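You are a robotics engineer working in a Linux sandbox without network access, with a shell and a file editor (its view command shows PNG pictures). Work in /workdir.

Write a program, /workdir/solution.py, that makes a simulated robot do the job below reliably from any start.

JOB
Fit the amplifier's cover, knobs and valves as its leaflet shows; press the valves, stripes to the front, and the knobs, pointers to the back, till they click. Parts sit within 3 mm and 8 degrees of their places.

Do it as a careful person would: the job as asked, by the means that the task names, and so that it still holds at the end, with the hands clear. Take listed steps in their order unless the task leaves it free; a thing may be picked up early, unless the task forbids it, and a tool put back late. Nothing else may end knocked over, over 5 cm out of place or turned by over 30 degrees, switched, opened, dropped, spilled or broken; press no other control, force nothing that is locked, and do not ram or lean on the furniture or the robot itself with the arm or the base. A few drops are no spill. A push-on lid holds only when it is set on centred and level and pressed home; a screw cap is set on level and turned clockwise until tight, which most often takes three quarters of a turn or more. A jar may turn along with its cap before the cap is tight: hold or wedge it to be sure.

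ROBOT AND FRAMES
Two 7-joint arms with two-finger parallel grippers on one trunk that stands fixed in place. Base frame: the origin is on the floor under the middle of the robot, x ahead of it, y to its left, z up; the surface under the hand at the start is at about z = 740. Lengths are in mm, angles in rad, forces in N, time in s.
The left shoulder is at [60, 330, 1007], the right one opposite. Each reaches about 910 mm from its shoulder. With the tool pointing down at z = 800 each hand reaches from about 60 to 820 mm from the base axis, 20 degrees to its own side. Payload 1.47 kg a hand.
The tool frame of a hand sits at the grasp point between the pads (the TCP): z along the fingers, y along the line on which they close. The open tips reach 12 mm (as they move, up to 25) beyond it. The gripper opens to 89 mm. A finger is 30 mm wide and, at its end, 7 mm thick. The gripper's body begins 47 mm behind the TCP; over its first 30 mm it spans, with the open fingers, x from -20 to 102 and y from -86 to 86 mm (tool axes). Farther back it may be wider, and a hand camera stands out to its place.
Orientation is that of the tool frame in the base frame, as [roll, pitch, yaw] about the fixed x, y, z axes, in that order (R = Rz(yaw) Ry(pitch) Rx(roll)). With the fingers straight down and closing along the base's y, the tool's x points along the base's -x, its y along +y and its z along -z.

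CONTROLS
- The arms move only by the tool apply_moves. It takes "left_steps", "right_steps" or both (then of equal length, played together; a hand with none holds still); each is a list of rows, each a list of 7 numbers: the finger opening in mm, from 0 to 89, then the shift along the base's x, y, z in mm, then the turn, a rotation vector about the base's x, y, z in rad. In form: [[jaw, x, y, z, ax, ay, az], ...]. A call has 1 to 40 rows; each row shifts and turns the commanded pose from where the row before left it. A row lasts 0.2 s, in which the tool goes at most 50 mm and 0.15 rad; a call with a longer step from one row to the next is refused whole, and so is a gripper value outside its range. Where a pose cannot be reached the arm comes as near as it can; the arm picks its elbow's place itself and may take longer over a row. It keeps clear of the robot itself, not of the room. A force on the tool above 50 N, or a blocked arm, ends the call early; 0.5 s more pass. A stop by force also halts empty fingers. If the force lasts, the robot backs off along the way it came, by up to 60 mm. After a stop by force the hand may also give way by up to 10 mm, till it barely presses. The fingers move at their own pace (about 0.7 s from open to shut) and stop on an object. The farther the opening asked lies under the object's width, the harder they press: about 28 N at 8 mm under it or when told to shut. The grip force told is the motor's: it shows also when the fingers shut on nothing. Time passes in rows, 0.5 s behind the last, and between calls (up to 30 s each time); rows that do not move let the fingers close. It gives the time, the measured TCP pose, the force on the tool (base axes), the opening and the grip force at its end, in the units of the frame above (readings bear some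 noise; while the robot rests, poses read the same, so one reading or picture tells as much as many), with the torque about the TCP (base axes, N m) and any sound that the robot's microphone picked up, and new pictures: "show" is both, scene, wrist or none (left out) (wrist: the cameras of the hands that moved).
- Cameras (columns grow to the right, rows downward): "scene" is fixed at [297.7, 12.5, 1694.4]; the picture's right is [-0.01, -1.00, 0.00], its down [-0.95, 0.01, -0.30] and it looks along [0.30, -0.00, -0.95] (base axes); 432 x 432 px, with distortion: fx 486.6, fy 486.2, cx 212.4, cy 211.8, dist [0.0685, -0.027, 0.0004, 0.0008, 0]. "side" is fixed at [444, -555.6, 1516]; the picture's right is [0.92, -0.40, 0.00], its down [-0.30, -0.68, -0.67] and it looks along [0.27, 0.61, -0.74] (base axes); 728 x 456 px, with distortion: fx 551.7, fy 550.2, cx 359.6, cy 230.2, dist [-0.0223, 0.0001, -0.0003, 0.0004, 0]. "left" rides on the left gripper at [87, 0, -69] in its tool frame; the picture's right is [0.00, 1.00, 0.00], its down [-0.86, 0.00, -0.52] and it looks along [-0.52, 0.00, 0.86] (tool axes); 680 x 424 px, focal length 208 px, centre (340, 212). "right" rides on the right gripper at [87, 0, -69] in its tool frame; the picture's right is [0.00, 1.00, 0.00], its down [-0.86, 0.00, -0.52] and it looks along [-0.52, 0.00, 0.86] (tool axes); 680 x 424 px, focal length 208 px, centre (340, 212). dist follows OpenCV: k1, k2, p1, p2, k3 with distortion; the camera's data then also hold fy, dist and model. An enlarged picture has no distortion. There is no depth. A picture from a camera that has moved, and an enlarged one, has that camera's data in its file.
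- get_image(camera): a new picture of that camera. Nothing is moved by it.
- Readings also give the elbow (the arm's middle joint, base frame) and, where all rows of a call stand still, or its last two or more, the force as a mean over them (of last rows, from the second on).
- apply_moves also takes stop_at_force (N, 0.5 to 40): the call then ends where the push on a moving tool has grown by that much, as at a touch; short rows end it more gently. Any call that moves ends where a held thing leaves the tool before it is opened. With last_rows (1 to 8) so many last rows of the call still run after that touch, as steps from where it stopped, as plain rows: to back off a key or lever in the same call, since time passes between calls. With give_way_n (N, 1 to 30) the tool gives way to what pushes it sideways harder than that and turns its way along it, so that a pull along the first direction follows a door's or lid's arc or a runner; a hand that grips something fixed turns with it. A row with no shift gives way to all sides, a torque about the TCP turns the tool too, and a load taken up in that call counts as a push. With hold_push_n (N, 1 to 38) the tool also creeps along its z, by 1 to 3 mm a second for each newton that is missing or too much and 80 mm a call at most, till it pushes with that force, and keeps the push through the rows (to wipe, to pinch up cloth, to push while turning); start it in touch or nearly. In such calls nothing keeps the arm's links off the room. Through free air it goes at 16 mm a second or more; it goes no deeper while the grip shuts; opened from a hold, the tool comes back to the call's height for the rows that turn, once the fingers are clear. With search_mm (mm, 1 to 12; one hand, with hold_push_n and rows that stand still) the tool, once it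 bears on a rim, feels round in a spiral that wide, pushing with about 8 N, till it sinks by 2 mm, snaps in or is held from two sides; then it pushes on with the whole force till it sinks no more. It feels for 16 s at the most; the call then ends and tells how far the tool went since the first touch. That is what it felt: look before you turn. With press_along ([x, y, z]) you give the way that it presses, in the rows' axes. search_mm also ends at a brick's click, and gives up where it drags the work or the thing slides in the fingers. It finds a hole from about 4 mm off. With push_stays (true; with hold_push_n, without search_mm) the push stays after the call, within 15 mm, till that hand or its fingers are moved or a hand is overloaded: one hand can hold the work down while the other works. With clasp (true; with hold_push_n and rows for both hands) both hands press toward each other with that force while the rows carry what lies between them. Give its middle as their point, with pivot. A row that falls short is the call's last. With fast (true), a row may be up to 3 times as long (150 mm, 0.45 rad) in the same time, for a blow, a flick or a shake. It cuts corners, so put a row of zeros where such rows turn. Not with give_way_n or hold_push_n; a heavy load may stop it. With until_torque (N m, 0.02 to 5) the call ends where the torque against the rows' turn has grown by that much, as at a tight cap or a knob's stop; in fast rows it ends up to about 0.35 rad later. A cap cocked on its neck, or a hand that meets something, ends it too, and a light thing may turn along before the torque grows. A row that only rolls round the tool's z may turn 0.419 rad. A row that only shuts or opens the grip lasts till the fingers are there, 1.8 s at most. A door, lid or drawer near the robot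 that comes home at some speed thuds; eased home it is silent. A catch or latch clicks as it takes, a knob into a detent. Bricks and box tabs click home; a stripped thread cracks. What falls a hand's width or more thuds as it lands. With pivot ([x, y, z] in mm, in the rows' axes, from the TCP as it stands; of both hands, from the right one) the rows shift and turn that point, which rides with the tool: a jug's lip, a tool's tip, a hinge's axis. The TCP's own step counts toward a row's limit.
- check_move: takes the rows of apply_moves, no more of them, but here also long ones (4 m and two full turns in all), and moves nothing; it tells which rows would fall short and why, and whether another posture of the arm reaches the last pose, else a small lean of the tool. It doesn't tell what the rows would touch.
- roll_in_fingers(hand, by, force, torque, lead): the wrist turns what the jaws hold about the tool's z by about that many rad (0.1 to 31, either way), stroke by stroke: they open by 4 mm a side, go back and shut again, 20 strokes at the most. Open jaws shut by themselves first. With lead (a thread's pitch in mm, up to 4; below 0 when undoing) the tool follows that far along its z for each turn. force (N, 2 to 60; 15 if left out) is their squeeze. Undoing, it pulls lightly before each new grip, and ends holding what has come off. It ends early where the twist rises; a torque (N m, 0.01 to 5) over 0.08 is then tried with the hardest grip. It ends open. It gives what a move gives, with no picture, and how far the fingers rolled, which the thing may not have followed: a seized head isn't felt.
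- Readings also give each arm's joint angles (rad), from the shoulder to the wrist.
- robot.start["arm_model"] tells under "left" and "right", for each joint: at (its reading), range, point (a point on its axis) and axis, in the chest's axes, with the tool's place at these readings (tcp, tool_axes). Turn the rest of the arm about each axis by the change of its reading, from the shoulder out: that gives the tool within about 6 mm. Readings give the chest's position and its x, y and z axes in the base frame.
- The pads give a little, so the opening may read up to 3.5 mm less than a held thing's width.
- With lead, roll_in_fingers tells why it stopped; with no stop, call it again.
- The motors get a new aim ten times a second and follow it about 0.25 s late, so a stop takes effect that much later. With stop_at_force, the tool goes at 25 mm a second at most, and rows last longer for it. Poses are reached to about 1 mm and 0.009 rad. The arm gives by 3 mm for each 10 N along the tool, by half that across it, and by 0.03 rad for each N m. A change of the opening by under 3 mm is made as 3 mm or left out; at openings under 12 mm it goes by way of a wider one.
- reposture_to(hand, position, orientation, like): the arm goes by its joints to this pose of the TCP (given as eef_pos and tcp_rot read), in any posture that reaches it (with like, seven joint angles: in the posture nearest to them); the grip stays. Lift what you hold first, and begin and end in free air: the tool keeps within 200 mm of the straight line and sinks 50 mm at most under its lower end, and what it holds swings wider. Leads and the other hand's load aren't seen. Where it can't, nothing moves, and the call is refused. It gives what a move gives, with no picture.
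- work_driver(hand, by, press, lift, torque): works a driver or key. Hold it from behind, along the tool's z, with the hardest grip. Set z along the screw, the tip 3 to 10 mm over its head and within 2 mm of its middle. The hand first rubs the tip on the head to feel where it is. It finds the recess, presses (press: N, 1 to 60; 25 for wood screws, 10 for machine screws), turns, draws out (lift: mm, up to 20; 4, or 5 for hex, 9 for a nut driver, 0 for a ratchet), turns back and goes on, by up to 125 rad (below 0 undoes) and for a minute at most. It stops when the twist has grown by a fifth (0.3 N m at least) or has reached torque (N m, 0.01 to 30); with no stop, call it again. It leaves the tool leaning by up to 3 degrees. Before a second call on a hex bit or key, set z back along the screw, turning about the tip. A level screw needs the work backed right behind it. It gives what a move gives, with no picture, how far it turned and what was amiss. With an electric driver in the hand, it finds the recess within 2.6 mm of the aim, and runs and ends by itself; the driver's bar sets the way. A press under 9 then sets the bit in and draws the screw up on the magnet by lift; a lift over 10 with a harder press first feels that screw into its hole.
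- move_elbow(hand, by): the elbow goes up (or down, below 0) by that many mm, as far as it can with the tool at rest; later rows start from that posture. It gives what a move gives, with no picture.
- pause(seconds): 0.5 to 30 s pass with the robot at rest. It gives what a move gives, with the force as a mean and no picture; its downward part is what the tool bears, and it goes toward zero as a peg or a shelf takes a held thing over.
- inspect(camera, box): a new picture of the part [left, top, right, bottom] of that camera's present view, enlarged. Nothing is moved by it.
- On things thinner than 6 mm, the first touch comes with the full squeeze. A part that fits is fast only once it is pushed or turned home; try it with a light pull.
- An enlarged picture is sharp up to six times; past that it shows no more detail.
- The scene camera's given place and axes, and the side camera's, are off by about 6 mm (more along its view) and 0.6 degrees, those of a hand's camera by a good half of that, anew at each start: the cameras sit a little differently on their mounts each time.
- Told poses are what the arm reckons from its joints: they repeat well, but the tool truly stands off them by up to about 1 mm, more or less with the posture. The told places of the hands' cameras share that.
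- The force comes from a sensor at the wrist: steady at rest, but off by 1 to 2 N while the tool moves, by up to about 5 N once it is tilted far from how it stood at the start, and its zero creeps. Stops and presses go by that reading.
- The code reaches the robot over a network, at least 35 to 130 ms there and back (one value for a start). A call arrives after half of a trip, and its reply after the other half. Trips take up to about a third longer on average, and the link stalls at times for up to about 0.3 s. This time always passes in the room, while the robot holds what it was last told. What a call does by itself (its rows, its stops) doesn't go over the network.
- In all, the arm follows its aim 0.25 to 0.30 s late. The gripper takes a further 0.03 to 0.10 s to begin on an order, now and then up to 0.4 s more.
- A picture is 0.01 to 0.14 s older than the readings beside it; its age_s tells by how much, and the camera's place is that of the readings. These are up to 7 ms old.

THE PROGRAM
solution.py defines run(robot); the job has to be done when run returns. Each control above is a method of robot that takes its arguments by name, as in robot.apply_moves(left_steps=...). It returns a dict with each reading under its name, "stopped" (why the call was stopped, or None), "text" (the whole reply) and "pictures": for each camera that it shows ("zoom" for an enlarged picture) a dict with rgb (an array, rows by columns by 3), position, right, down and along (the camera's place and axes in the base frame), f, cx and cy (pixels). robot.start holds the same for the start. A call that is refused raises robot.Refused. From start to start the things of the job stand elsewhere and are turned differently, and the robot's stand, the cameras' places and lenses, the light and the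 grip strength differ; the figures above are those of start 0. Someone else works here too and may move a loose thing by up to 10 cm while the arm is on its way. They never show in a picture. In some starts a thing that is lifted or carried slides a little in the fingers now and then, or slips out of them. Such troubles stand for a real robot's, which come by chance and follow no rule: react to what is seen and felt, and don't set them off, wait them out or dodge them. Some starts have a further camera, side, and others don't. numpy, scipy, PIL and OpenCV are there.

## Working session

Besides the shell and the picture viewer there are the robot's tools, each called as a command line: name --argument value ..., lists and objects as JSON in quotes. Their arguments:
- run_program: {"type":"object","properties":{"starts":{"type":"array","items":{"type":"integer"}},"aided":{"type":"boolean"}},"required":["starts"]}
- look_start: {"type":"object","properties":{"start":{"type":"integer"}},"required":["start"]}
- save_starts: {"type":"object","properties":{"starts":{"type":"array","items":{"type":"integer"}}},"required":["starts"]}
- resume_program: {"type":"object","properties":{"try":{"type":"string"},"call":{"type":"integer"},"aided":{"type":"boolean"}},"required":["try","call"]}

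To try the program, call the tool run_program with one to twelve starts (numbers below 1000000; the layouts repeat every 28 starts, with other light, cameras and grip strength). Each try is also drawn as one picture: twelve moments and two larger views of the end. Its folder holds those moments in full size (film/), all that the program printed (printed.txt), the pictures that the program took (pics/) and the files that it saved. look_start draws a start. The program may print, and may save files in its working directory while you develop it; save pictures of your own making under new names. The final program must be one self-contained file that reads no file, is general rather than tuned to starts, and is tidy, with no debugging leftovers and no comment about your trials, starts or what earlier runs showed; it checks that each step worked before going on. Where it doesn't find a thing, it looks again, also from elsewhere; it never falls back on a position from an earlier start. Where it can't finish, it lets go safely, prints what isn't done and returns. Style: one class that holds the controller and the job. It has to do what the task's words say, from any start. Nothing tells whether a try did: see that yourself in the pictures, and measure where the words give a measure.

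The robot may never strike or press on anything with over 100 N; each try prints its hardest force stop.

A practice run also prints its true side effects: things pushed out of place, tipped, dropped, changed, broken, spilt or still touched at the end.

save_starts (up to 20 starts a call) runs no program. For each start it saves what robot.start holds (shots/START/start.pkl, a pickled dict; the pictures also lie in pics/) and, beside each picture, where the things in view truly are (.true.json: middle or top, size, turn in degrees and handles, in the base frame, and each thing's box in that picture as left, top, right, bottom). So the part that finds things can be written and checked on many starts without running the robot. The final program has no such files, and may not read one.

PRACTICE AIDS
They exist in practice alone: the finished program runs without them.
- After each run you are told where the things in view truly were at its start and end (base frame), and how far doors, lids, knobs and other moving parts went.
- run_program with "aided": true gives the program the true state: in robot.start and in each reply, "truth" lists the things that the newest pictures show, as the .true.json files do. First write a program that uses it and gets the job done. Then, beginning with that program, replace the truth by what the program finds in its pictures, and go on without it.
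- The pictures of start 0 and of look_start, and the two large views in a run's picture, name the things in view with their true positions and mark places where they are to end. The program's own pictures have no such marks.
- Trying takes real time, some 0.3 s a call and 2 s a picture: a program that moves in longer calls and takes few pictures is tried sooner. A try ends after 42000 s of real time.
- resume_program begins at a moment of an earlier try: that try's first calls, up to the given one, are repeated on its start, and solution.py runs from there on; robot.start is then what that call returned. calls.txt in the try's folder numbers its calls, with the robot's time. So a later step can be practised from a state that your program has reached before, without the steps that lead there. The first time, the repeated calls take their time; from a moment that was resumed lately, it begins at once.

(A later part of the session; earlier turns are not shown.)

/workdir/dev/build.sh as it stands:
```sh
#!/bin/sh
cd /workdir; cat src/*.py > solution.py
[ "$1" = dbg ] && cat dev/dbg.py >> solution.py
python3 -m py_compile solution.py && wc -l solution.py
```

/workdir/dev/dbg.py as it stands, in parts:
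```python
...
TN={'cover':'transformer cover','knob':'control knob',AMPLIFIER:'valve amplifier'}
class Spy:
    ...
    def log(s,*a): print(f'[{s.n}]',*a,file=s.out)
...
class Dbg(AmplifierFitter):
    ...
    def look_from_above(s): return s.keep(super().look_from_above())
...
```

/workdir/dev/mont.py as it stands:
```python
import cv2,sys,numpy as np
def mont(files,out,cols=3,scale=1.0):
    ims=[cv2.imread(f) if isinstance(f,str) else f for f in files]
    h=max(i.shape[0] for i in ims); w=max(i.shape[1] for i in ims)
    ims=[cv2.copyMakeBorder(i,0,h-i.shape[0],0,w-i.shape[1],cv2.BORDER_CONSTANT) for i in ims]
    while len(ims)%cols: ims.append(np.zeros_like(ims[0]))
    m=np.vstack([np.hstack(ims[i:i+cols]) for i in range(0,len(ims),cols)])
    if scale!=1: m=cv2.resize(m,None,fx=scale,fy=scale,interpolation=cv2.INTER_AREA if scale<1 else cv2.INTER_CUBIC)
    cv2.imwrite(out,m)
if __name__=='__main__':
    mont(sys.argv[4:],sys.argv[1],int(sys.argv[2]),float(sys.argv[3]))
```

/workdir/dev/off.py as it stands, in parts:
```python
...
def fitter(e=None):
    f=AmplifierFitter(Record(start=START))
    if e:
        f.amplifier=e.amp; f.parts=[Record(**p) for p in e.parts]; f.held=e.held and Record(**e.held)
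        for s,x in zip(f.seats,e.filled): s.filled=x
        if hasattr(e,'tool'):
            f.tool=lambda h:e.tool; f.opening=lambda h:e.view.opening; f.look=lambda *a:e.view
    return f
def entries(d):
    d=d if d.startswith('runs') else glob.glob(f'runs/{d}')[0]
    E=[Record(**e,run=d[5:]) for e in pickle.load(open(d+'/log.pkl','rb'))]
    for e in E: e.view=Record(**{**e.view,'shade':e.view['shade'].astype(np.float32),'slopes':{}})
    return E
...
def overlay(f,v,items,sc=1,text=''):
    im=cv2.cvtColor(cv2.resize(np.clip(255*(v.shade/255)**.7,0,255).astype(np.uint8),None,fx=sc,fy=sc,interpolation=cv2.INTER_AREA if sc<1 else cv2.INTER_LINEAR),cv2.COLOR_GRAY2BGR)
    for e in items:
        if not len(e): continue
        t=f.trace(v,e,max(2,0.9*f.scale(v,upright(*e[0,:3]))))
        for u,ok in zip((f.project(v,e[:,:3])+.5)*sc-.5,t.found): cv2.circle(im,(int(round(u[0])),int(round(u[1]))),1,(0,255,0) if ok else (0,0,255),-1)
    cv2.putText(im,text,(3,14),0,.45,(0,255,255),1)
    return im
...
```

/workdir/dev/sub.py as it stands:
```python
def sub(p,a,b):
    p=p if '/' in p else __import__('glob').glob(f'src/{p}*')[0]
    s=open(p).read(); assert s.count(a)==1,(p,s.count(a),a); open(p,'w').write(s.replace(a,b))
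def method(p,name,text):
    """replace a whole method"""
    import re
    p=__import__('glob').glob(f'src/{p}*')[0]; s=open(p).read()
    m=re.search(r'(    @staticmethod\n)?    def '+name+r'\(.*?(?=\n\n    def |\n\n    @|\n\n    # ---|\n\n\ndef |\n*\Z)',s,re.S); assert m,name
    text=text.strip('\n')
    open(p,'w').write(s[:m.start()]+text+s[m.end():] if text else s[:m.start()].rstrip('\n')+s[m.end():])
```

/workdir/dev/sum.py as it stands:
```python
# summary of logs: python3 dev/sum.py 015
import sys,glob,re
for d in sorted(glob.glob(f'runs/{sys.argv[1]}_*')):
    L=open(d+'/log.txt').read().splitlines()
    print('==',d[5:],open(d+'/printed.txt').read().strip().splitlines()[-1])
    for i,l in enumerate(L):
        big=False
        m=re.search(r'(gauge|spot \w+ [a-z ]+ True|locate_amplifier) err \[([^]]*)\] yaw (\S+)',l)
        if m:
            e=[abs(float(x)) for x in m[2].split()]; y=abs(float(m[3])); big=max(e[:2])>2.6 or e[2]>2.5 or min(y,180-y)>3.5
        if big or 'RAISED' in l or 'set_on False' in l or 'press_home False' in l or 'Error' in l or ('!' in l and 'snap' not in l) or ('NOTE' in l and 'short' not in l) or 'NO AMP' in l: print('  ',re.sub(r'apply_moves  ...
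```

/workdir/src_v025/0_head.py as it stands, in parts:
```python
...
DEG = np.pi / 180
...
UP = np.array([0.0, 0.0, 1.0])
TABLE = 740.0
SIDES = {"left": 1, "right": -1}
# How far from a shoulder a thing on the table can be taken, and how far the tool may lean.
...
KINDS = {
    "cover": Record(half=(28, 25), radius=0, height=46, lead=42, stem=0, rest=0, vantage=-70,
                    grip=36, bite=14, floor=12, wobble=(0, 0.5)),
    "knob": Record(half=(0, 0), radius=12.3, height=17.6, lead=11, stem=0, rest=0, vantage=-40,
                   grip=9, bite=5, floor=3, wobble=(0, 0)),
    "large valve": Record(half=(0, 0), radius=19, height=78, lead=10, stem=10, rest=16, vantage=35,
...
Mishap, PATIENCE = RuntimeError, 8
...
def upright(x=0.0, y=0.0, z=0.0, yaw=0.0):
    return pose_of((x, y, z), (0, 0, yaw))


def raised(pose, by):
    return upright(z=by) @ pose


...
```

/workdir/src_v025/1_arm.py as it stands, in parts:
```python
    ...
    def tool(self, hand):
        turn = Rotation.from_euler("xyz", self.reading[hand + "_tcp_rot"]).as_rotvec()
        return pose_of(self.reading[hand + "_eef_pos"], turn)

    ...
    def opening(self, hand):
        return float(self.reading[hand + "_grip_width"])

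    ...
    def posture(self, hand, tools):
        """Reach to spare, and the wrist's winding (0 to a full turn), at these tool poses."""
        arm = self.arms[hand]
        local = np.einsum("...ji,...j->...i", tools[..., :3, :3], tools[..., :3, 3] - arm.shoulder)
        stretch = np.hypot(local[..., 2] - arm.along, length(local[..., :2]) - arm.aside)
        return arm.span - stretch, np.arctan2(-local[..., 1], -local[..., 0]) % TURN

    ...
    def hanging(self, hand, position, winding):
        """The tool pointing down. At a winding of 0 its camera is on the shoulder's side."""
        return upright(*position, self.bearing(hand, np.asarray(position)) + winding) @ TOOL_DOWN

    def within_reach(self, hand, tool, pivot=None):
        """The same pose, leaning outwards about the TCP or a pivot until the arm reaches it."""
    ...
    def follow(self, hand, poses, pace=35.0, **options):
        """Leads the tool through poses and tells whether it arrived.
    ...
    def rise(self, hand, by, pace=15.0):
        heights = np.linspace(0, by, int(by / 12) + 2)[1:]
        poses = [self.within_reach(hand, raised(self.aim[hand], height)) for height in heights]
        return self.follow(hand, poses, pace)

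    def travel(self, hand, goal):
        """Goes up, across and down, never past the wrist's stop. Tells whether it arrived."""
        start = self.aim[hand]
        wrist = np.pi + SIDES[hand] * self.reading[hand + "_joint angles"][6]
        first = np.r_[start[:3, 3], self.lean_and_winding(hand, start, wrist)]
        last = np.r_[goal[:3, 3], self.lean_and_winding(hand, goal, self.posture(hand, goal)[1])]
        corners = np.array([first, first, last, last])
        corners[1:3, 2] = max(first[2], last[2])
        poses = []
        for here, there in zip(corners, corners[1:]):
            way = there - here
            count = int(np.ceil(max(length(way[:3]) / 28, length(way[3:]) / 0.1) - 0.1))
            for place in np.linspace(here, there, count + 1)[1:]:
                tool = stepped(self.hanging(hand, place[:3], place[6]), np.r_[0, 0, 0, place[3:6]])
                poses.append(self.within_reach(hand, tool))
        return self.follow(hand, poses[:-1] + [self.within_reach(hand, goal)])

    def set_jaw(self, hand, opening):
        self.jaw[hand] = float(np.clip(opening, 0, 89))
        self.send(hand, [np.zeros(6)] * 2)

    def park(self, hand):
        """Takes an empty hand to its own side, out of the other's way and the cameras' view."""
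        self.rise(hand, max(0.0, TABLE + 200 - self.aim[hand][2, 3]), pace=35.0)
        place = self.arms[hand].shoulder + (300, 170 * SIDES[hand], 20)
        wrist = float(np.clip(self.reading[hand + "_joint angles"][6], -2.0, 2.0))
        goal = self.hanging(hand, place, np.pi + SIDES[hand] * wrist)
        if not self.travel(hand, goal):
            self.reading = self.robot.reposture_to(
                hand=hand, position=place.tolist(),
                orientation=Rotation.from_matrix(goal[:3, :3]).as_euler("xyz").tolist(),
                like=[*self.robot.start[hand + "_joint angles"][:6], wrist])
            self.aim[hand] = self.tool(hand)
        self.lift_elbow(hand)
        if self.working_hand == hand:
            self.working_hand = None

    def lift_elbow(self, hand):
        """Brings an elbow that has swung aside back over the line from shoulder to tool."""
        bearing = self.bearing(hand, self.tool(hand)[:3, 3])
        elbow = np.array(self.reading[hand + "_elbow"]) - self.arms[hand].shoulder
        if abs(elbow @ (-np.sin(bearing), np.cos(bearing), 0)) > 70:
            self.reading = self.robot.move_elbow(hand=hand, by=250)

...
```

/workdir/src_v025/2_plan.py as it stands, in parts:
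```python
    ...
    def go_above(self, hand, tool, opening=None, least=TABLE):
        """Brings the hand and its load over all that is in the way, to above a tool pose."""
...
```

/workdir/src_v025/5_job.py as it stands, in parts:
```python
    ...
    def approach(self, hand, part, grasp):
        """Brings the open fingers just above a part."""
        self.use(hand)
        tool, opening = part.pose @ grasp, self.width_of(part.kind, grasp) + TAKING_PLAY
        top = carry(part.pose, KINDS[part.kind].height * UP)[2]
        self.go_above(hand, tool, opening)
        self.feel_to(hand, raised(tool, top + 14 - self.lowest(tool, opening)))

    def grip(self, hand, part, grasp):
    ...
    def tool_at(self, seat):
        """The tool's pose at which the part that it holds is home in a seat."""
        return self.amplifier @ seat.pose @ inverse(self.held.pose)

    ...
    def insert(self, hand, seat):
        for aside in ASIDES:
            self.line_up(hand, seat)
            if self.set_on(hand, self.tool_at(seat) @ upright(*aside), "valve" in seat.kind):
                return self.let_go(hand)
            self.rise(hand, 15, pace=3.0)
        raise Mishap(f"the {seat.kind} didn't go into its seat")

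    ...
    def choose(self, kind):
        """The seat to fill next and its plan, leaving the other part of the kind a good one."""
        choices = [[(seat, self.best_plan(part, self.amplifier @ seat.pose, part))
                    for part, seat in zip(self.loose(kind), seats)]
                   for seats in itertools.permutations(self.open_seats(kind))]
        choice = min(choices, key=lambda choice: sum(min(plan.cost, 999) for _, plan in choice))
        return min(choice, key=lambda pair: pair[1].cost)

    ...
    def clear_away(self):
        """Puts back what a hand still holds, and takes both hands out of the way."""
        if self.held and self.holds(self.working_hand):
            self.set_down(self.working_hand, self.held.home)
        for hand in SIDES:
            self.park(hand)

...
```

```bash
cd /workdir && rm -rf src_v025 && cp -r src src_v025; python3 dev/sum.py 025 150; grep -B6 -A22 "held thing left" runs/025_start105/log.txt | cut -c1-150
```

```text
== 025_start100 filled 8 calls 451 t 655.4
== 025_start101 filled 8 calls 462 t 642.4
   [84] spot RAISED ("a knob isn't where it was seen") q0.00
   [84] take RAISED ("a knob isn't where it was seen") q0.00
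== 025_start102 filled 8 calls 483 t 736.8
   [169] set_on False  
== 025_start103 filled 8 calls 497 t 806.4
   [34] spot RAISED ("a cover isn't where it was seen") q0.08
   [34] take RAISED ("a cover isn't where it was seen") q0.08
== 025_start104 filled 8 calls 458 t 659.9
== 025_start105 filled 8 calls 512 t 819.9
   [131]   ! stopped in row 7 (right hand): the held thing left the tool; the commanded pose is now the measured one None
   [231] take RAISED ('the right hand was stopped on its way: None') q0.00
   [414] grip NOTE regrip small valve  
== 025_start106 filled 8 calls 453 t 665.7
   [203] spot left large valve True err [-3.  -0.6  0. ] yaw -0.2 tilt 0/0 q0.97 
   [414] spot left rectifier valve True err [-2.8 -0.   0. ] yaw 1.9 tilt 0/0 q0.77 
== 025_start107 filled 8 calls 473 t 712.9
== 025_start108 filled 8 calls 490 t 751.6
== 025_start109 filled 8 calls 475 t 735.2
   [279] gauge err [ 0.7 -0.3  0.6] yaw 3.7 tilt 0/1 change [-0.1  0.   0.  -0.1 -0.1  0.3] w37.7 q0.87 
   [321] grip NOTE regrip large valve  
== 025_start21 filled 8 calls 500 t 738.5
   [99] spot RAISED ("a knob isn't where it was seen") q0.00
   [99] take RAISED ("a knob isn't where it was seen") q0.00
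== 025_start23 filled 8 calls 464 t 691.7
[121] press_home True  
[122] seated_pose err [-0.6  0.8 -0.2] yaw 0.3 tilt 0/0 off [ 0.3  0.1 -0. ] twist -0.2 q0.94 
[122] true_up   
[126] spot right knob True err [ 0.1  0.4 -0.2] yaw 0.0 tilt 0/0 q0.78 
[129] grip   
[130] take right knob w24.3 f28.0 lean-7 side160 wind205 t200  
[131]   ! apply_moves stopped in row 7 (right hand): the held thing left the tool; the commanded pose is now the measured one None
[145] survey err [-0.1  0.8  0. ] yaw 0.1 tilt 0/0
     small valve err [-1.1  1.2  0.5] yaw 41.0 tilt 0/0
     small valve err [-0.9  0.2  0.5] yaw 126.0 tilt 0/0
     rectifier valve err [0.9 1.2 0. ] yaw 128.0 tilt 0/0
     large valve err [0.1 0.6 0. ] yaw 58.0 tilt 0/0
     large valve err [0.5 1.6 0. ] yaw 153.0 tilt 0/0
     knob err [-2.4  1.4 -0.2] yaw 39.0 tilt 0/0 q0.94 cpu31
[148] spot right knob True err [-1.1  0.5 -0.2] yaw 0.2 tilt 0/0 q1.00 
[152] spot right knob True err [ 0.4  0.8 -0.2] yaw 0.5 tilt 0/0 q0.82 
[155] grip   
[156] take right knob w24.3 f27.8 lean-7 side160 wind203 t269  
[159] gauge err [-0.3 -0.1 -0.1] yaw 0.1 tilt 0/0 change [ 0.1  0.1 -0.1 -0.  -0.1  0.1] w24.3 q0.92 
[160] locate_amplifier err [0.4 0.1 0. ] yaw 0.3 tilt 0/0 [598.36, -13.9] q0.80 
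[162] gauge err [-0.7 -1.3  0.2] yaw 0.0 tilt 0/0 change [ 0.  -0.1  0.2  0.   0.   0.1] w24.3 q0.95 
[164] locate_amplifier err [ 0.6 -0.8  0. ] yaw 0.3 tilt 0/0 [598.64, -14.82] q0.82 
[180] press None 11.5/-0 10.8/1 8.0/-1 7.0/0 6.5/1 4.3/-0 2.5/-0 1.4/1 1.3/3 1.3/4 1.2/7 end [ 0.3 -0.2  1.2 -5.1 -1.3  6.8]  
[180] set_on True  
[183] seated_pose err [-0.3 -1.  -0.1] yaw 0.3 tilt 0/0 off [-0.5 -0.1  1.1] twist -0.1 q0.94 
[198]   ! apply_moves None snap
[199] press None 2.5/-0 1.6/2 1.5/5 1.4/7 1.3/11 1.2/13 0.8/17 0.2/18 end [ 0.3  0.4  0.2 -2.6 -1.2 18. ]  
[201] press_home True  
[202] seated_pose err [-0.5 -1.  -0.2] yaw 0.3 tilt 0/0 off [-0.8 -0.  -0. ] twist -0.0 q0.98 
```

```bash
cd /workdir && grep -B9 -A16 "^\[231\] take" runs/025_start105/log.txt | cut -c1-170; sed -n 226,238p runs/025_start105/calls.txt | cut -c1-260; grep -h "NOTE short" runs/025_*/log.txt runs/024_*/log.txt | cut -c1-140
```

```text
[201] press_home True  
[202] seated_pose err [-0.5 -1.  -0.2] yaw 0.3 tilt 0/0 off [-0.8 -0.  -0. ] twist -0.0 q0.98 
[202] true_up   
[216] locate_amplifier err [0.5 1.2 0. ] yaw 0.4 tilt 0/0 [598.48, -12.76] q0.92 
[216] calibrate left [ 88.1  -2.6 -69.9] scene [11.3  0.6  8.8] q0.92 
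[219] spot left large valve True err [0.9 0.8 0. ] yaw -0.2 tilt 0/0 q0.92 
[222] spot left large valve False err [1.2 1.3 0. ] yaw 153.0 tilt 0/0 q0.95 
[226] spot left large valve True err [1.5 0.1 0. ] yaw -0.3 tilt 0/0 q0.81 
[231] NOTE short [-15.  -80.3 153.8] [  0.3   0.2 -25.9] ['approach', 'go_above', 'travel']
[231] take RAISED RuntimeError('the right hand was stopped on its way: None') q0.00
[245] survey err [-0.1  0.8  0. ] yaw 0.2 tilt 0/0
     small valve err [-1.   1.2  0.5] yaw 41.0 tilt 0/0
     small valve err [-1.   0.2  0.5] yaw 126.0 tilt 0/0
     rectifier valve err [0.9 1.2 0. ] yaw 128.0 tilt 0/0
     large valve err [ 0.1  0.6 -0. ] yaw 58.0 tilt 0/0
     large valve err [0.5 1.6 0. ] yaw 153.0 tilt 0/0 q0.92 cpu27
[248] spot left large valve False err [ 1.  -0.9  0. ] yaw 58.0 tilt 0/0 q0.94 
[252] spot left large valve True err [0.2 0.7 0. ] yaw -0.5 tilt 0/0 q0.92 
[255] spot left large valve False err [0.3 1.2 0. ] yaw 153.0 tilt 0/0 q0.94 
[259] spot left large valve True err [0.6 0.8 0. ] yaw -0.3 tilt 0/0 q0.78 
[266] spot right large valve True err [-0.7  1.4  0. ] yaw 0.4 tilt 0/0 q0.76 
[273] grip   
[274] take right large valve w37.5 f28.1 lean0 side-0 wind247 t480  
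[277] gauge err [-1.   0.8 -0.7] yaw 0.2 tilt 4/4 change [-0.7  2.4 -0.2 -3.3 -0.8  4.1] w37.5 q0.97 
[278] locate_amplifier err [-0.5  0.2  0. ] yaw 0.3 tilt 0/0 [597.54, -13.79] q0.92 
[280] gauge err [-0.6  1.2  0. ] yaw 0.4 tilt 0/1 change [-0.1 -0.1  0.   0.1 -0.1  0.2] w37.5 q0.97 
226 361.5 s inspect
227 365.5 s apply_moves
228 369.2 s apply_moves
229 370.4 s apply_moves
230 379.1 s apply_moves
231 380.5 s apply_moves
232 381.4 s apply_moves
233 382.4 s apply_moves
234 383.4 s apply_moves
235 388.6 s apply_moves
236 390.3 s move_elbow
237 390.4 s inspect
238 390.6 s inspect
[231] NOTE short [-15.  -80.3 153.8] [  0.3   0.2 -25.9] ['approach', 'go_above', 'travel']
```

```bash
cd /workdir && cat dev/resume.py; cat > solution.py <<'E'
def run(robot):
    s=robot.start
    print(s['text'][:1500])
E
```

```text
def resumed(robot,d,n,hand):
    E=[e for e in pickle.load(open(f'/workdir/runs/{d}/log.pkl','rb')) if e['n']<=n]
    st=pickle.load(open(f'/workdir/shots/{int(d.split("start")[1])%28}/start.pkl','rb'))
    now=dict(robot.start); spy=Spy(robot); spy.start=st; f=Dbg(spy); f.reading=robot.pause(seconds=0.5)
    f.aim={h:f.tool(h) for h in SIDES}
    for e in E:
        if 'hand' in e: f.mounts[e['hand']]=inverse(e['tool'])@e['view']['pose']; f.calibrated.add(e['hand'])
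    e=E[-1]; f.amplifier=e['amp']; f.parts=[Record(**p) for p in e['parts']]; f.held=e['held'] and Record(**e['held'])
    for s,x in zip(f.seats,e['filled']): s.filled=x
    f.working_hand=hand; f.jaw[hand]=0 if f.held else f.opening(hand)
    return f
```

resume_program --try "025_start105" --call 230

```text
start 105: the program ran to its end; ended at 379 s after 0 calls; force stops 0; side effects: none; picture: runs/026_start105/film.png
truly, at the start (base frame, mm): valve amplifier middle [598.0, -14.0, 783.0], turned -169.0 degrees; transformer cover middle [777.0, -6.0, 763.0], turned -6.0 degrees; large valve middle [619.0, 147.0, 790.0], turned -58.0 degrees; large valve middle [470.0, 167.0, 790.0], turned -153.0 degrees; rectifier valve middle [544.0, 157.0, 782.0], turned -128.0 degrees; small valve middle [564.0, -156.0, 777.0], turned -41.0 degrees; small valve middle [504.0, -154.0, 777.0], turned -126.0 degrees; control knob middle [696.0, -188.0, 749.0], turned -135.0 degrees; control knob middle [683.0, -241.0, 749.0], turned -36.0 degrees; short valve holder middle [534.0, -155.0, 748.0], turned -91.0 degrees; gauze panel middle [562.0, -350.0, 787.0], turned -90.0 degrees; gauze panel middle [604.0, -350.0, 787.0], turned -90.0 degrees; long valve holder middle [544.0, 157.0, 748.0], turned -98.0 degrees; gauze panel middle [646.0, -350.0, 787.0], turned -90.0 degrees; panel holder middle [625.0, -350.0, 748.0], turned -90.0 degrees; gauze panel middle [688.0, -350.0, 787.0], turned -90.0 degrees
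truly, at the end (base frame, mm): valve amplifier middle [598.0, -14.0, 783.0], turned -169.0 degrees; transformer cover middle [605.0, -49.0, 807.0], turned 11.0 degrees; large valve middle [619.0, 147.0, 790.0], turned -58.0 degrees; large valve middle [470.0, 167.0, 790.0], turned -153.0 degrees; rectifier valve middle [544.0, 157.0, 782.0], turned -128.0 degrees; small valve middle [564.0, -156.0, 777.0], turned -41.0 degrees; small valve middle [504.0, -154.0, 777.0], turned -126.0 degrees; control knob middle [521.0, 18.0, 793.0], turned -169.0 degrees; control knob middle [658.0, 45.0, 793.0], turned -169.0 degrees; long valve holder middle [544.0, 157.0, 748.0], turned -98.0 degrees; short valve holder middle [534.0, -155.0, 748.0], turned -91.0 degrees
t: 379.1
left_eef_pos: [359.8, 500.4, 1027.1]
left_tcp_rot: [-3.14, -0.003, 2.52]
left_contact_force: [-0.3, -0.4, 0.3]
left_ft_torque: [0.04, -0.04, 0.0]
left_grip_width: 88.5
left_gripper_force: 0.0
left_joint angles: [-0.384, -0.456, -0.108, 2.3, -0.052, 1.299, 2.053]
left_elbow: [-18.0, 305.0, 1293.0]
right_eef_pos: [445.6, 20.9, 1028.0]
right_tcp_rot: [3.141, -0.005, 1.204]
right_contact_force: [-0.4, 0.2, -0.3]
right_ft_torque: [-0.02, -0.07, 0.02]
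right_grip_width: 51.9
right_gripper_force: 0.1
right_joint angles: [2.827, -0.34, -1.911, 1.684, -0.326, 1.346, -0.234]
right_elbow: [184.0, -318.0, 1277.1]
right joints allow a turn about the tool's z of: [3.316, -3.316]
chest position: [-0.0, -0.2, 1007.0]
chest axes: [[1.0, 0.0, 0.0001], [0.0, 1.0, 0.0], [-0.0001, 0.0, 1.0]]
```

```bash
cd /workdir && python3 - <<'E'
import sys; sys.path.insert(0,'dev')
from sub import *
sub('1','''        return self.follow(hand, poses[:-1] + [self.within_reach(hand, goal)])
''','''        goal = self.within_reach(hand, goal)
        if self.follow(hand, poses[:-1] + [goal]):
            return True
        return not self.reading["stopped"] and self.reposture(hand, goal)

    def reposture(self, hand, goal):
        """Comes to a pose from high above in another posture, where a joint has met its stop."""
        self.rise(hand, max(0.0, HIGH - self.aim[hand][2, 3]))
        above = self.within_reach(hand, raised(goal, max(0.0, HIGH - goal[2, 3])))
        wrist = SIDES[hand] * float(self.posture(hand, above)[1] - np.pi)
        self.reading = self.robot.reposture_to(
            hand=hand, position=above[:3, 3].tolist(),
            orientation=Rotation.from_matrix(above[:3, :3]).as_euler("xyz").tolist(),
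            like=[*self.robot.start[hand + "_joint angles"][:6], wrist])
        self.aim[hand] = self.tool(hand)
        return not self.reading["stopped"] and self.follow(hand, [goal])
''')
method('1','park','''
    def park(self, hand):
        """Takes an empty hand to its own side, out of the other's way and the cameras' view."""
        self.rise(hand, max(0.0, TABLE + 200 - self.aim[hand][2, 3]), pace=35.0)
        x, y = self.arms[hand].shoulder[:2] + (300, 170 * SIDES[hand])
        wrist = np.clip(self.reading[hand + "_joint angles"][6], -2.0, 2.0)
        if not self.travel(hand, self.hanging(hand, (x, y, HIGH), np.pi + SIDES[hand] * wrist)):
            raise Mishap(f"the {hand} hand can't be taken aside")
        self.lift_elbow(hand)
        if self.working_hand == hand:
            self.working_hand = None
''')
sub('0','TABLE = 740.0\n','# The height of the table, and one at which a hand is well above all that stands on it.\nTABLE, HIGH = 740.0, 1027.0\n')
import glob,re,numpy as np
for d in sorted(glob.glob('/workdir/runs/019_*')+glob.glob('/workdir/runs/02[145]_*')):
    n=0; out=[]
    for l in open(d+'/log.txt'):
        m=re.search(r'\] take \w+ ([a-z ]+) w',l)
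        if m: n+=1
        if 'take RAISED' in l: out.append(f'moved@{n+1}')
        if 'left the tool' in l: out.append(f'SLIP@{n}')
        m=re.search(r'gauge .* change \[([^]]*)\]',l)
        if m:
            c=np.array(m[1].split(),float)
            if np.linalg.norm(c[[0,2]])>2.5: out.append(f'{n}:{np.linalg.norm(c[[0,2]]):.0f}')
    if out: print(d[14:],*out)
E
```

```text
019_start12 7:4
019_start3 6:12 6:9
019_start4 3:4
019_start5 6:6
019_start6 6:21 6:3
019_start7 7:4
019_start9 1:21
021_start11 moved@3
021_start9 6:3
024_start22 moved@2
024_start23 moved@1 moved@1
024_start24 8:5
024_start25 3:4
024_start26 moved@1
024_start27 moved@1
025_start101 moved@2 7:3
025_start103 moved@1
025_start105 SLIP@3 moved@5
025_start109 1:4
025_start21 moved@2
```

```bash
cd /workdir; cat > dev/e2.py <<'E'

def from_truth(f):
    N={'transformer cover':'cover','control knob':'knob'}
    f.parts=[]
    for t in f.robot.truth:
        k=N.get(t['name'],t['name'])
        if k=='valve amplifier': f.amplifier=upright(*t['centre'][:2],TABLE,t['yaw']*DEG)
        if k in KINDS: f.parts.append(Record(kind=k,pose=upright(*t['centre'][:2],TABLE+KINDS[k].rest,t['yaw']*DEG),examined=True))
def run(robot):
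    f=Dbg(Spy(robot)); f.calibrated=set(SIDES); f.clear_away(); f.robot.get_image(camera='scene'); from_truth(f)
    rng=np.random.default_rng(int(f.amplifier[0,3]))
    for kind in ('small valve','large valve','knob','rectifier valve','small valve','knob','large valve','cover'):
      try:
        seat,plan=f.choose(kind); h=plan.hand; p=plan.part; p.pose=plan.pose
        f.approach(h,p,plan.grasp); f.grip(h,p,plan.grasp); f.parts=[o for o in f.parts if o is not p]
        u=rng.choice([0,0,.3,.5]); f.rise(h,15,pace=4.); f.rise(h,50)
        if u: f.go_above(h,upright(*u*(f.tool_at(seat)-f.aim[h])[:2,3])@f.aim[h])
        at=(f.tool(h)@f.held.pose)[:3,3]; f.set_jaw(h,f.opening(h)+4); f.held=None; f.robot.pause(seconds=3); f.park(h); f.robot.get_image(camera='scene')
        T=[t for t in f.robot.truth if t['name']==TN.get(kind,kind)]
        print(kind,u,at,[(t['centre'],t['tilt']) for t in T])
      except Exception as e: print(repr(e))
    f.clear_away(); f.look_from_above()
    pickle.dump(f.views,open('log.pkl','wb'))
E
cat src/*.py dev/dbg.py dev/e2.py > solution.py
```

```text
(no output)
```

run_program --starts '[0,7,18]' --aided true

```text
start 0: the program ran to its end; ended at 290 s after 136 calls; force stops 0; side effects: none; picture: runs/027_start0/film.png
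truly, at the start (base frame, mm): valve amplifier middle [527.0, 3.0, 783.0], turned -144.0 degrees; transformer cover middle [690.0, -32.0, 763.0], turned 81.0 degrees; large valve middle [686.0, 168.0, 790.0], turned -59.0 degrees; large valve middle [538.0, 192.0, 790.0], turned -154.0 degrees; rectifier valve middle [612.0, 180.0, 782.0], turned -129.0 degrees; small valve middle [637.0, -152.0, 777.0], turned -47.0 degrees; small valve middle [577.0, -145.0, 777.0], turned -132.0 degrees; control knob middle [687.0, -224.0, 749.0], turned -139.0 degrees; control knob middle [455.0, -168.0, 749.0], turned 4.0 degrees; gauze panel middle [562.0, -350.0, 787.0], turned -90.0 degrees; gauze panel middle [604.0, -350.0, 787.0], turned -90.0 degrees; short valve holder middle [607.0, -148.0, 748.0], turned -97.0 degrees; long valve holder middle [612.0, 180.0, 748.0], turned -99.0 degrees; gauze panel middle [646.0, -350.0, 787.0], turned -90.0 degrees; panel holder middle [625.0, -350.0, 748.0], turned -90.0 degrees; gauze panel middle [688.0, -350.0, 787.0], turned -90.0 degrees
truly, at the end (base frame, mm): valve amplifier middle [527.0, 3.0, 783.0], turned -144.0 degrees; transformer cover middle [640.0, -46.0, 768.0], turned 113.0 degrees; large valve middle [752.0, 67.0, 758.0], turned -61.0 degrees; large valve middle [520.0, 119.0, 758.0], turned 164.0 degrees; rectifier valve middle [611.0, 179.0, 782.0], turned -134.0 degrees; small valve middle [560.0, -79.0, 771.0], turned -49.0 degrees; small valve middle [720.0, -116.0, 751.0], turned -112.0 degrees; control knob middle [680.0, -218.0, 749.0], turned -131.0 degrees; control knob middle [455.0, -168.0, 749.0], turned 6.0 degrees; thumb nut middle [519.0, -470.0, 748.0], turned -90.0 degrees; thumb nut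 middle [519.0, -540.0, 748.0], turned -90.0 degrees; gauze panel middle [562.0, -350.0, 787.0], turned -90.0 degrees; gauze panel middle [604.0, -350.0, 787.0], turned -90.0 degrees; cheese safe frame middle [628.0, -505.0, 797.0], turned -90.0 degrees; gauze panel middle [646.0, -350.0, 787.0], turned -90.0 degrees; panel holder middle [625.0, -350.0, 748.0], turned -90.0 degrees
small valve 0.5 [563.2 -51.6 853.9] [([637.0, -152.0, 777.0], 0), ([720.0, -116.0, 751.0], 92)]
large valve 0.3 [555.7 139.4 862.4] [([686.0, 168.0, 790.0], 0), ([520.0, 119.0, 758.0], 86)]
knob 0.0 [ 687.2 -224.4  805.6] [([680.0, -218.0, 749.0], 0), ([455.0, -168.0, 749.0], 0)]
rectifier valve 0.0 [611.7 179.1 821.5] [([611.0, 179.0, 782.0], 0)]
small valve 0.5 [560.6 -78.7 854.2] [([560.0, -79.0, 771.0], 0), ([720.0, -116.0, 751.0], 92)]
knob 0.0 [ 455.2 -168.   805.4] [([680.0, -218.0, 749.0], 0), ([455.0, -168.0, 749.0], 0)]
large valve 0.5 [589.5  54.9 854.1] [([752.0, 67.0, 758.0], 86), ([520.0, 119.0, 758.0], 86)]
cover 0.3 [647.9 -30.5 843.8] [([640.0, -46.0, 768.0], 90)]

start 7: the program ran to its end; ended at 278 s after 128 calls; force stops 0; side effects: none; picture: runs/027_start7/film.png
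truly, at the start (base frame, mm): valve amplifier middle [502.0, -15.0, 783.0], turned -157.0 degrees; transformer cover middle [708.0, -47.0, 763.0], turned -114.0 degrees; large valve middle [637.0, 196.0, 790.0], turned -47.0 degrees; large valve middle [488.0, 188.0, 790.0], turned -142.0 degrees; rectifier valve middle [563.0, 192.0, 782.0], turned -117.0 degrees; small valve middle [620.0, -150.0, 777.0], turned -40.0 degrees; small valve middle [560.0, -150.0, 777.0], turned -125.0 degrees; control knob middle [618.0, -233.0, 749.0], turned 38.0 degrees; control knob middle [440.0, -171.0, 749.0], turned -24.0 degrees; long valve holder middle [563.0, 192.0, 748.0], turned -87.0 degrees; gauze panel middle [562.0, -350.0, 787.0], turned -90.0 degrees; short valve holder middle [590.0, -150.0, 748.0], turned -90.0 degrees; gauze panel middle [604.0, -350.0, 787.0], turned -90.0 degrees; gauze panel middle [646.0, -350.0, 787.0], turned -90.0 degrees; panel holder middle [625.0, -350.0, 748.0], turned -90.0 degrees; gauze panel middle [688.0, -350.0, 787.0], turned -90.0 degrees
truly, at the end (base frame, mm): 
small valve 0.0 [ 559.8 -149.9  821.8] [([620.0, -150.0, 777.0], 0), ([559.0, -150.0, 777.0], 0)]
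large valve 0.0 [487.2 188.1 820.5] [([637.0, 196.0, 790.0], 0), ([488.0, 188.0, 790.0], 0)]
RuntimeError('the hand met something beside a knob')
rectifier valve 0.0 [563.2 192.2 821.9] [([563.0, 192.0, 782.0], 0)]
small valve 0.0 [ 619.5 -150.1  821.1] [([620.0, -149.0, 777.0], 0), ([559.0, -150.0, 777.0], 0)]
knob 0.5 [583.5 -87.8 843.7] [([649.0, -81.0, 749.0], 0), ([440.0, -171.0, 749.0], 0)]
large valve 0.5 [604.   88.5 822. ] [([605.0, 88.0, 784.0], 0), ([488.0, 188.0, 790.0], 0)]
cover 0.3 [650.2 -47.7 844. ] [([651.0, -46.0, 868.0], 0)]

start 18: the program ran to its end; ended at 296 s after 144 calls; force stops 0; side effects: none; picture: runs/027_start18/film.png
truly, at the start (base frame, mm): valve amplifier middle [583.0, 2.0, 783.0], turned 6.0 degrees; transformer cover middle [748.0, -87.0, 763.0], turned -159.0 degrees; large valve middle [651.0, 151.0, 790.0], turned -63.0 degrees; large valve middle [504.0, 184.0, 790.0], turned -158.0 degrees; rectifier valve middle [577.0, 167.0, 782.0], turned -133.0 degrees; small valve middle [655.0, -119.0, 777.0], turned -39.0 degrees; small valve middle [595.0, -121.0, 777.0], turned -124.0 degrees; control knob middle [732.0, -176.0, 749.0], turned -95.0 degrees; control knob middle [584.0, -246.0, 749.0], turned -26.0 degrees; gauze panel middle [562.0, -350.0, 787.0], turned -90.0 degrees; gauze panel middle [604.0, -350.0, 787.0], turned -90.0 degrees; short valve holder middle [625.0, -120.0, 748.0], turned -89.0 degrees; long valve holder middle [577.0, 167.0, 748.0], turned -103.0 degrees; gauze panel middle [646.0, -350.0, 787.0], turned -90.0 degrees; panel holder middle [625.0, -350.0, 748.0], turned -90.0 degrees; gauze panel middle [688.0, -350.0, 787.0], turned -90.0 degrees
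truly, at the end (base frame, mm): 
small valve 0.0 [ 655.2 -118.9  821.7] [([655.0, -119.0, 777.0], 0), ([595.0, -121.0, 777.0], 0)]
large valve 0.0 [650.6 151.2 821.9] [([785.0, 174.0, 758.0], 86), ([504.0, 184.0, 790.0], 0)]
knob 0.5 [ 551.5 -147.3  823.7] [([732.0, -176.0, 749.0], 0), ([551.0, -148.0, 833.0], 0)]
rectifier valve 0.0 [577.1 167.1 821.7] [([577.0, 167.0, 782.0], 0)]
small valve 0.5 [609.9 -65.4 854. ] [([655.0, -119.0, 777.0], 0), ([595.0, -121.0, 777.0], 0)]
knob 0.0 [ 732.  -176.1  805.2] [([732.0, -176.0, 749.0], 0), ([551.0, -148.0, 833.0], 0)]
large valve 0.5 [510.6 104.3 853.2] [([785.0, 174.0, 758.0], 86), ([504.0, 184.0, 790.0], 0)]
cover 0.3 [697.5 -49.6 843.9] [([748.0, -87.0, 763.0], 0)]
```

```bash
cd /workdir && grep -h "!" runs/027_*/log.txt | cut -c1-100 | head -20; python3 - <<'E'
exec(open('dev/off.py').read())
ims=[]
for d in ('027_start0','027_start7','027_start18'):
    e=entries(d)[-1]; f=fitter(); ims.append(overlay(f,e.view,[],1,d)[380:1080,200:860])
mont(ims,'view/a.png',3)
E
```

```text
[34]   ! apply_moves None thud
[78]   ! apply_moves None thud
[109]   ! apply_moves None thud
[37]   ! apply_moves stopped in row 7 (right hand): the force on the tool changed by as much as was 
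[77]   ! apply_moves None thud
[112]   ! pause None thud, thud
```

View /workdir/view/a.png

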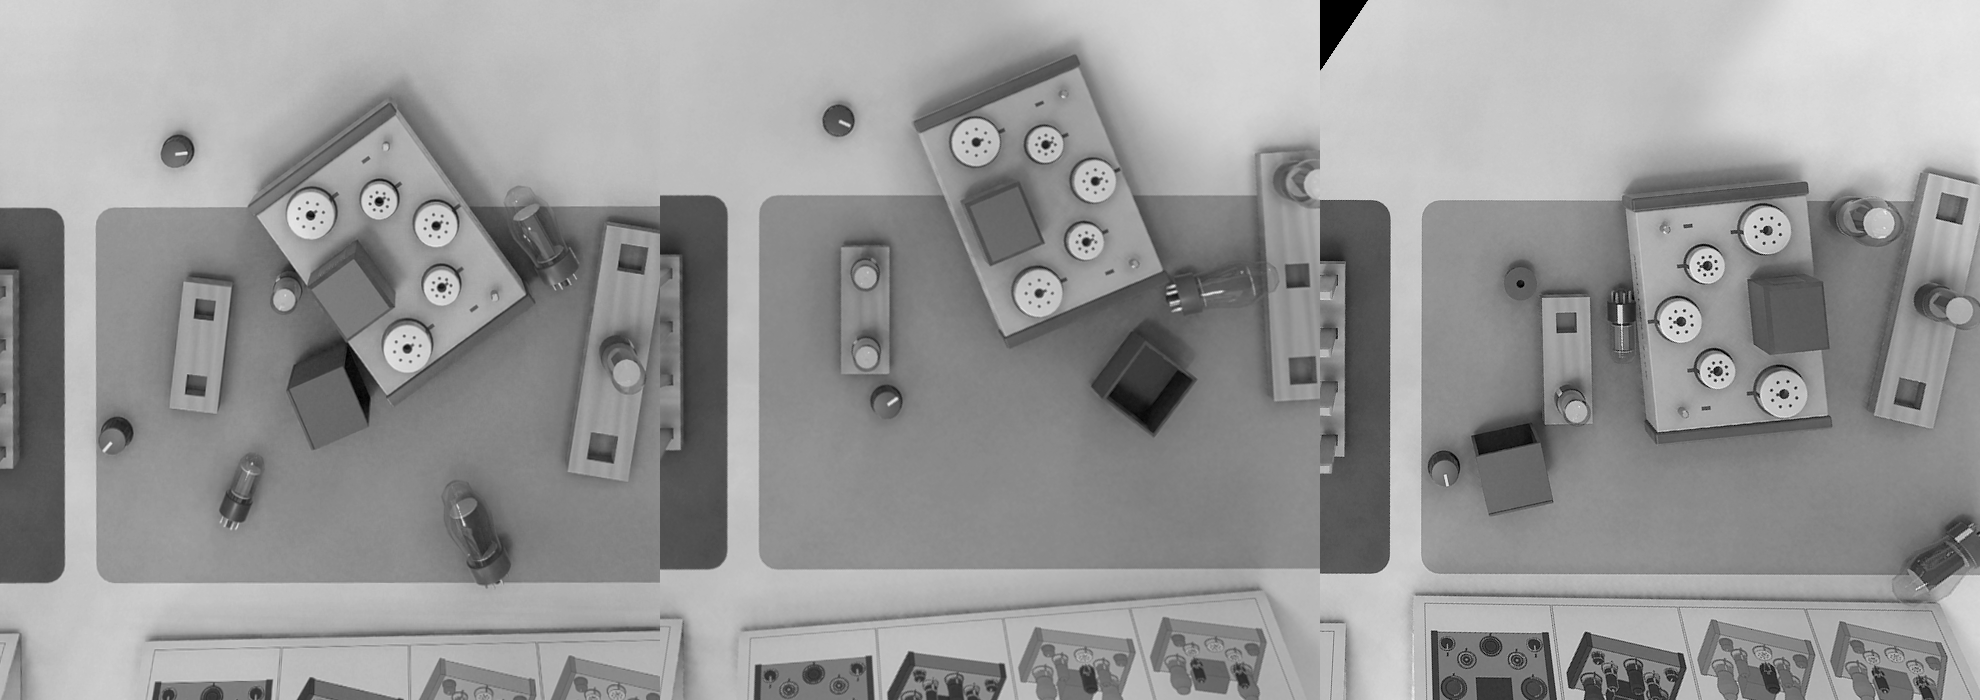

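```bash
cd /workdir; dev/build.sh dbg
```

```text
1481 solution.py
```

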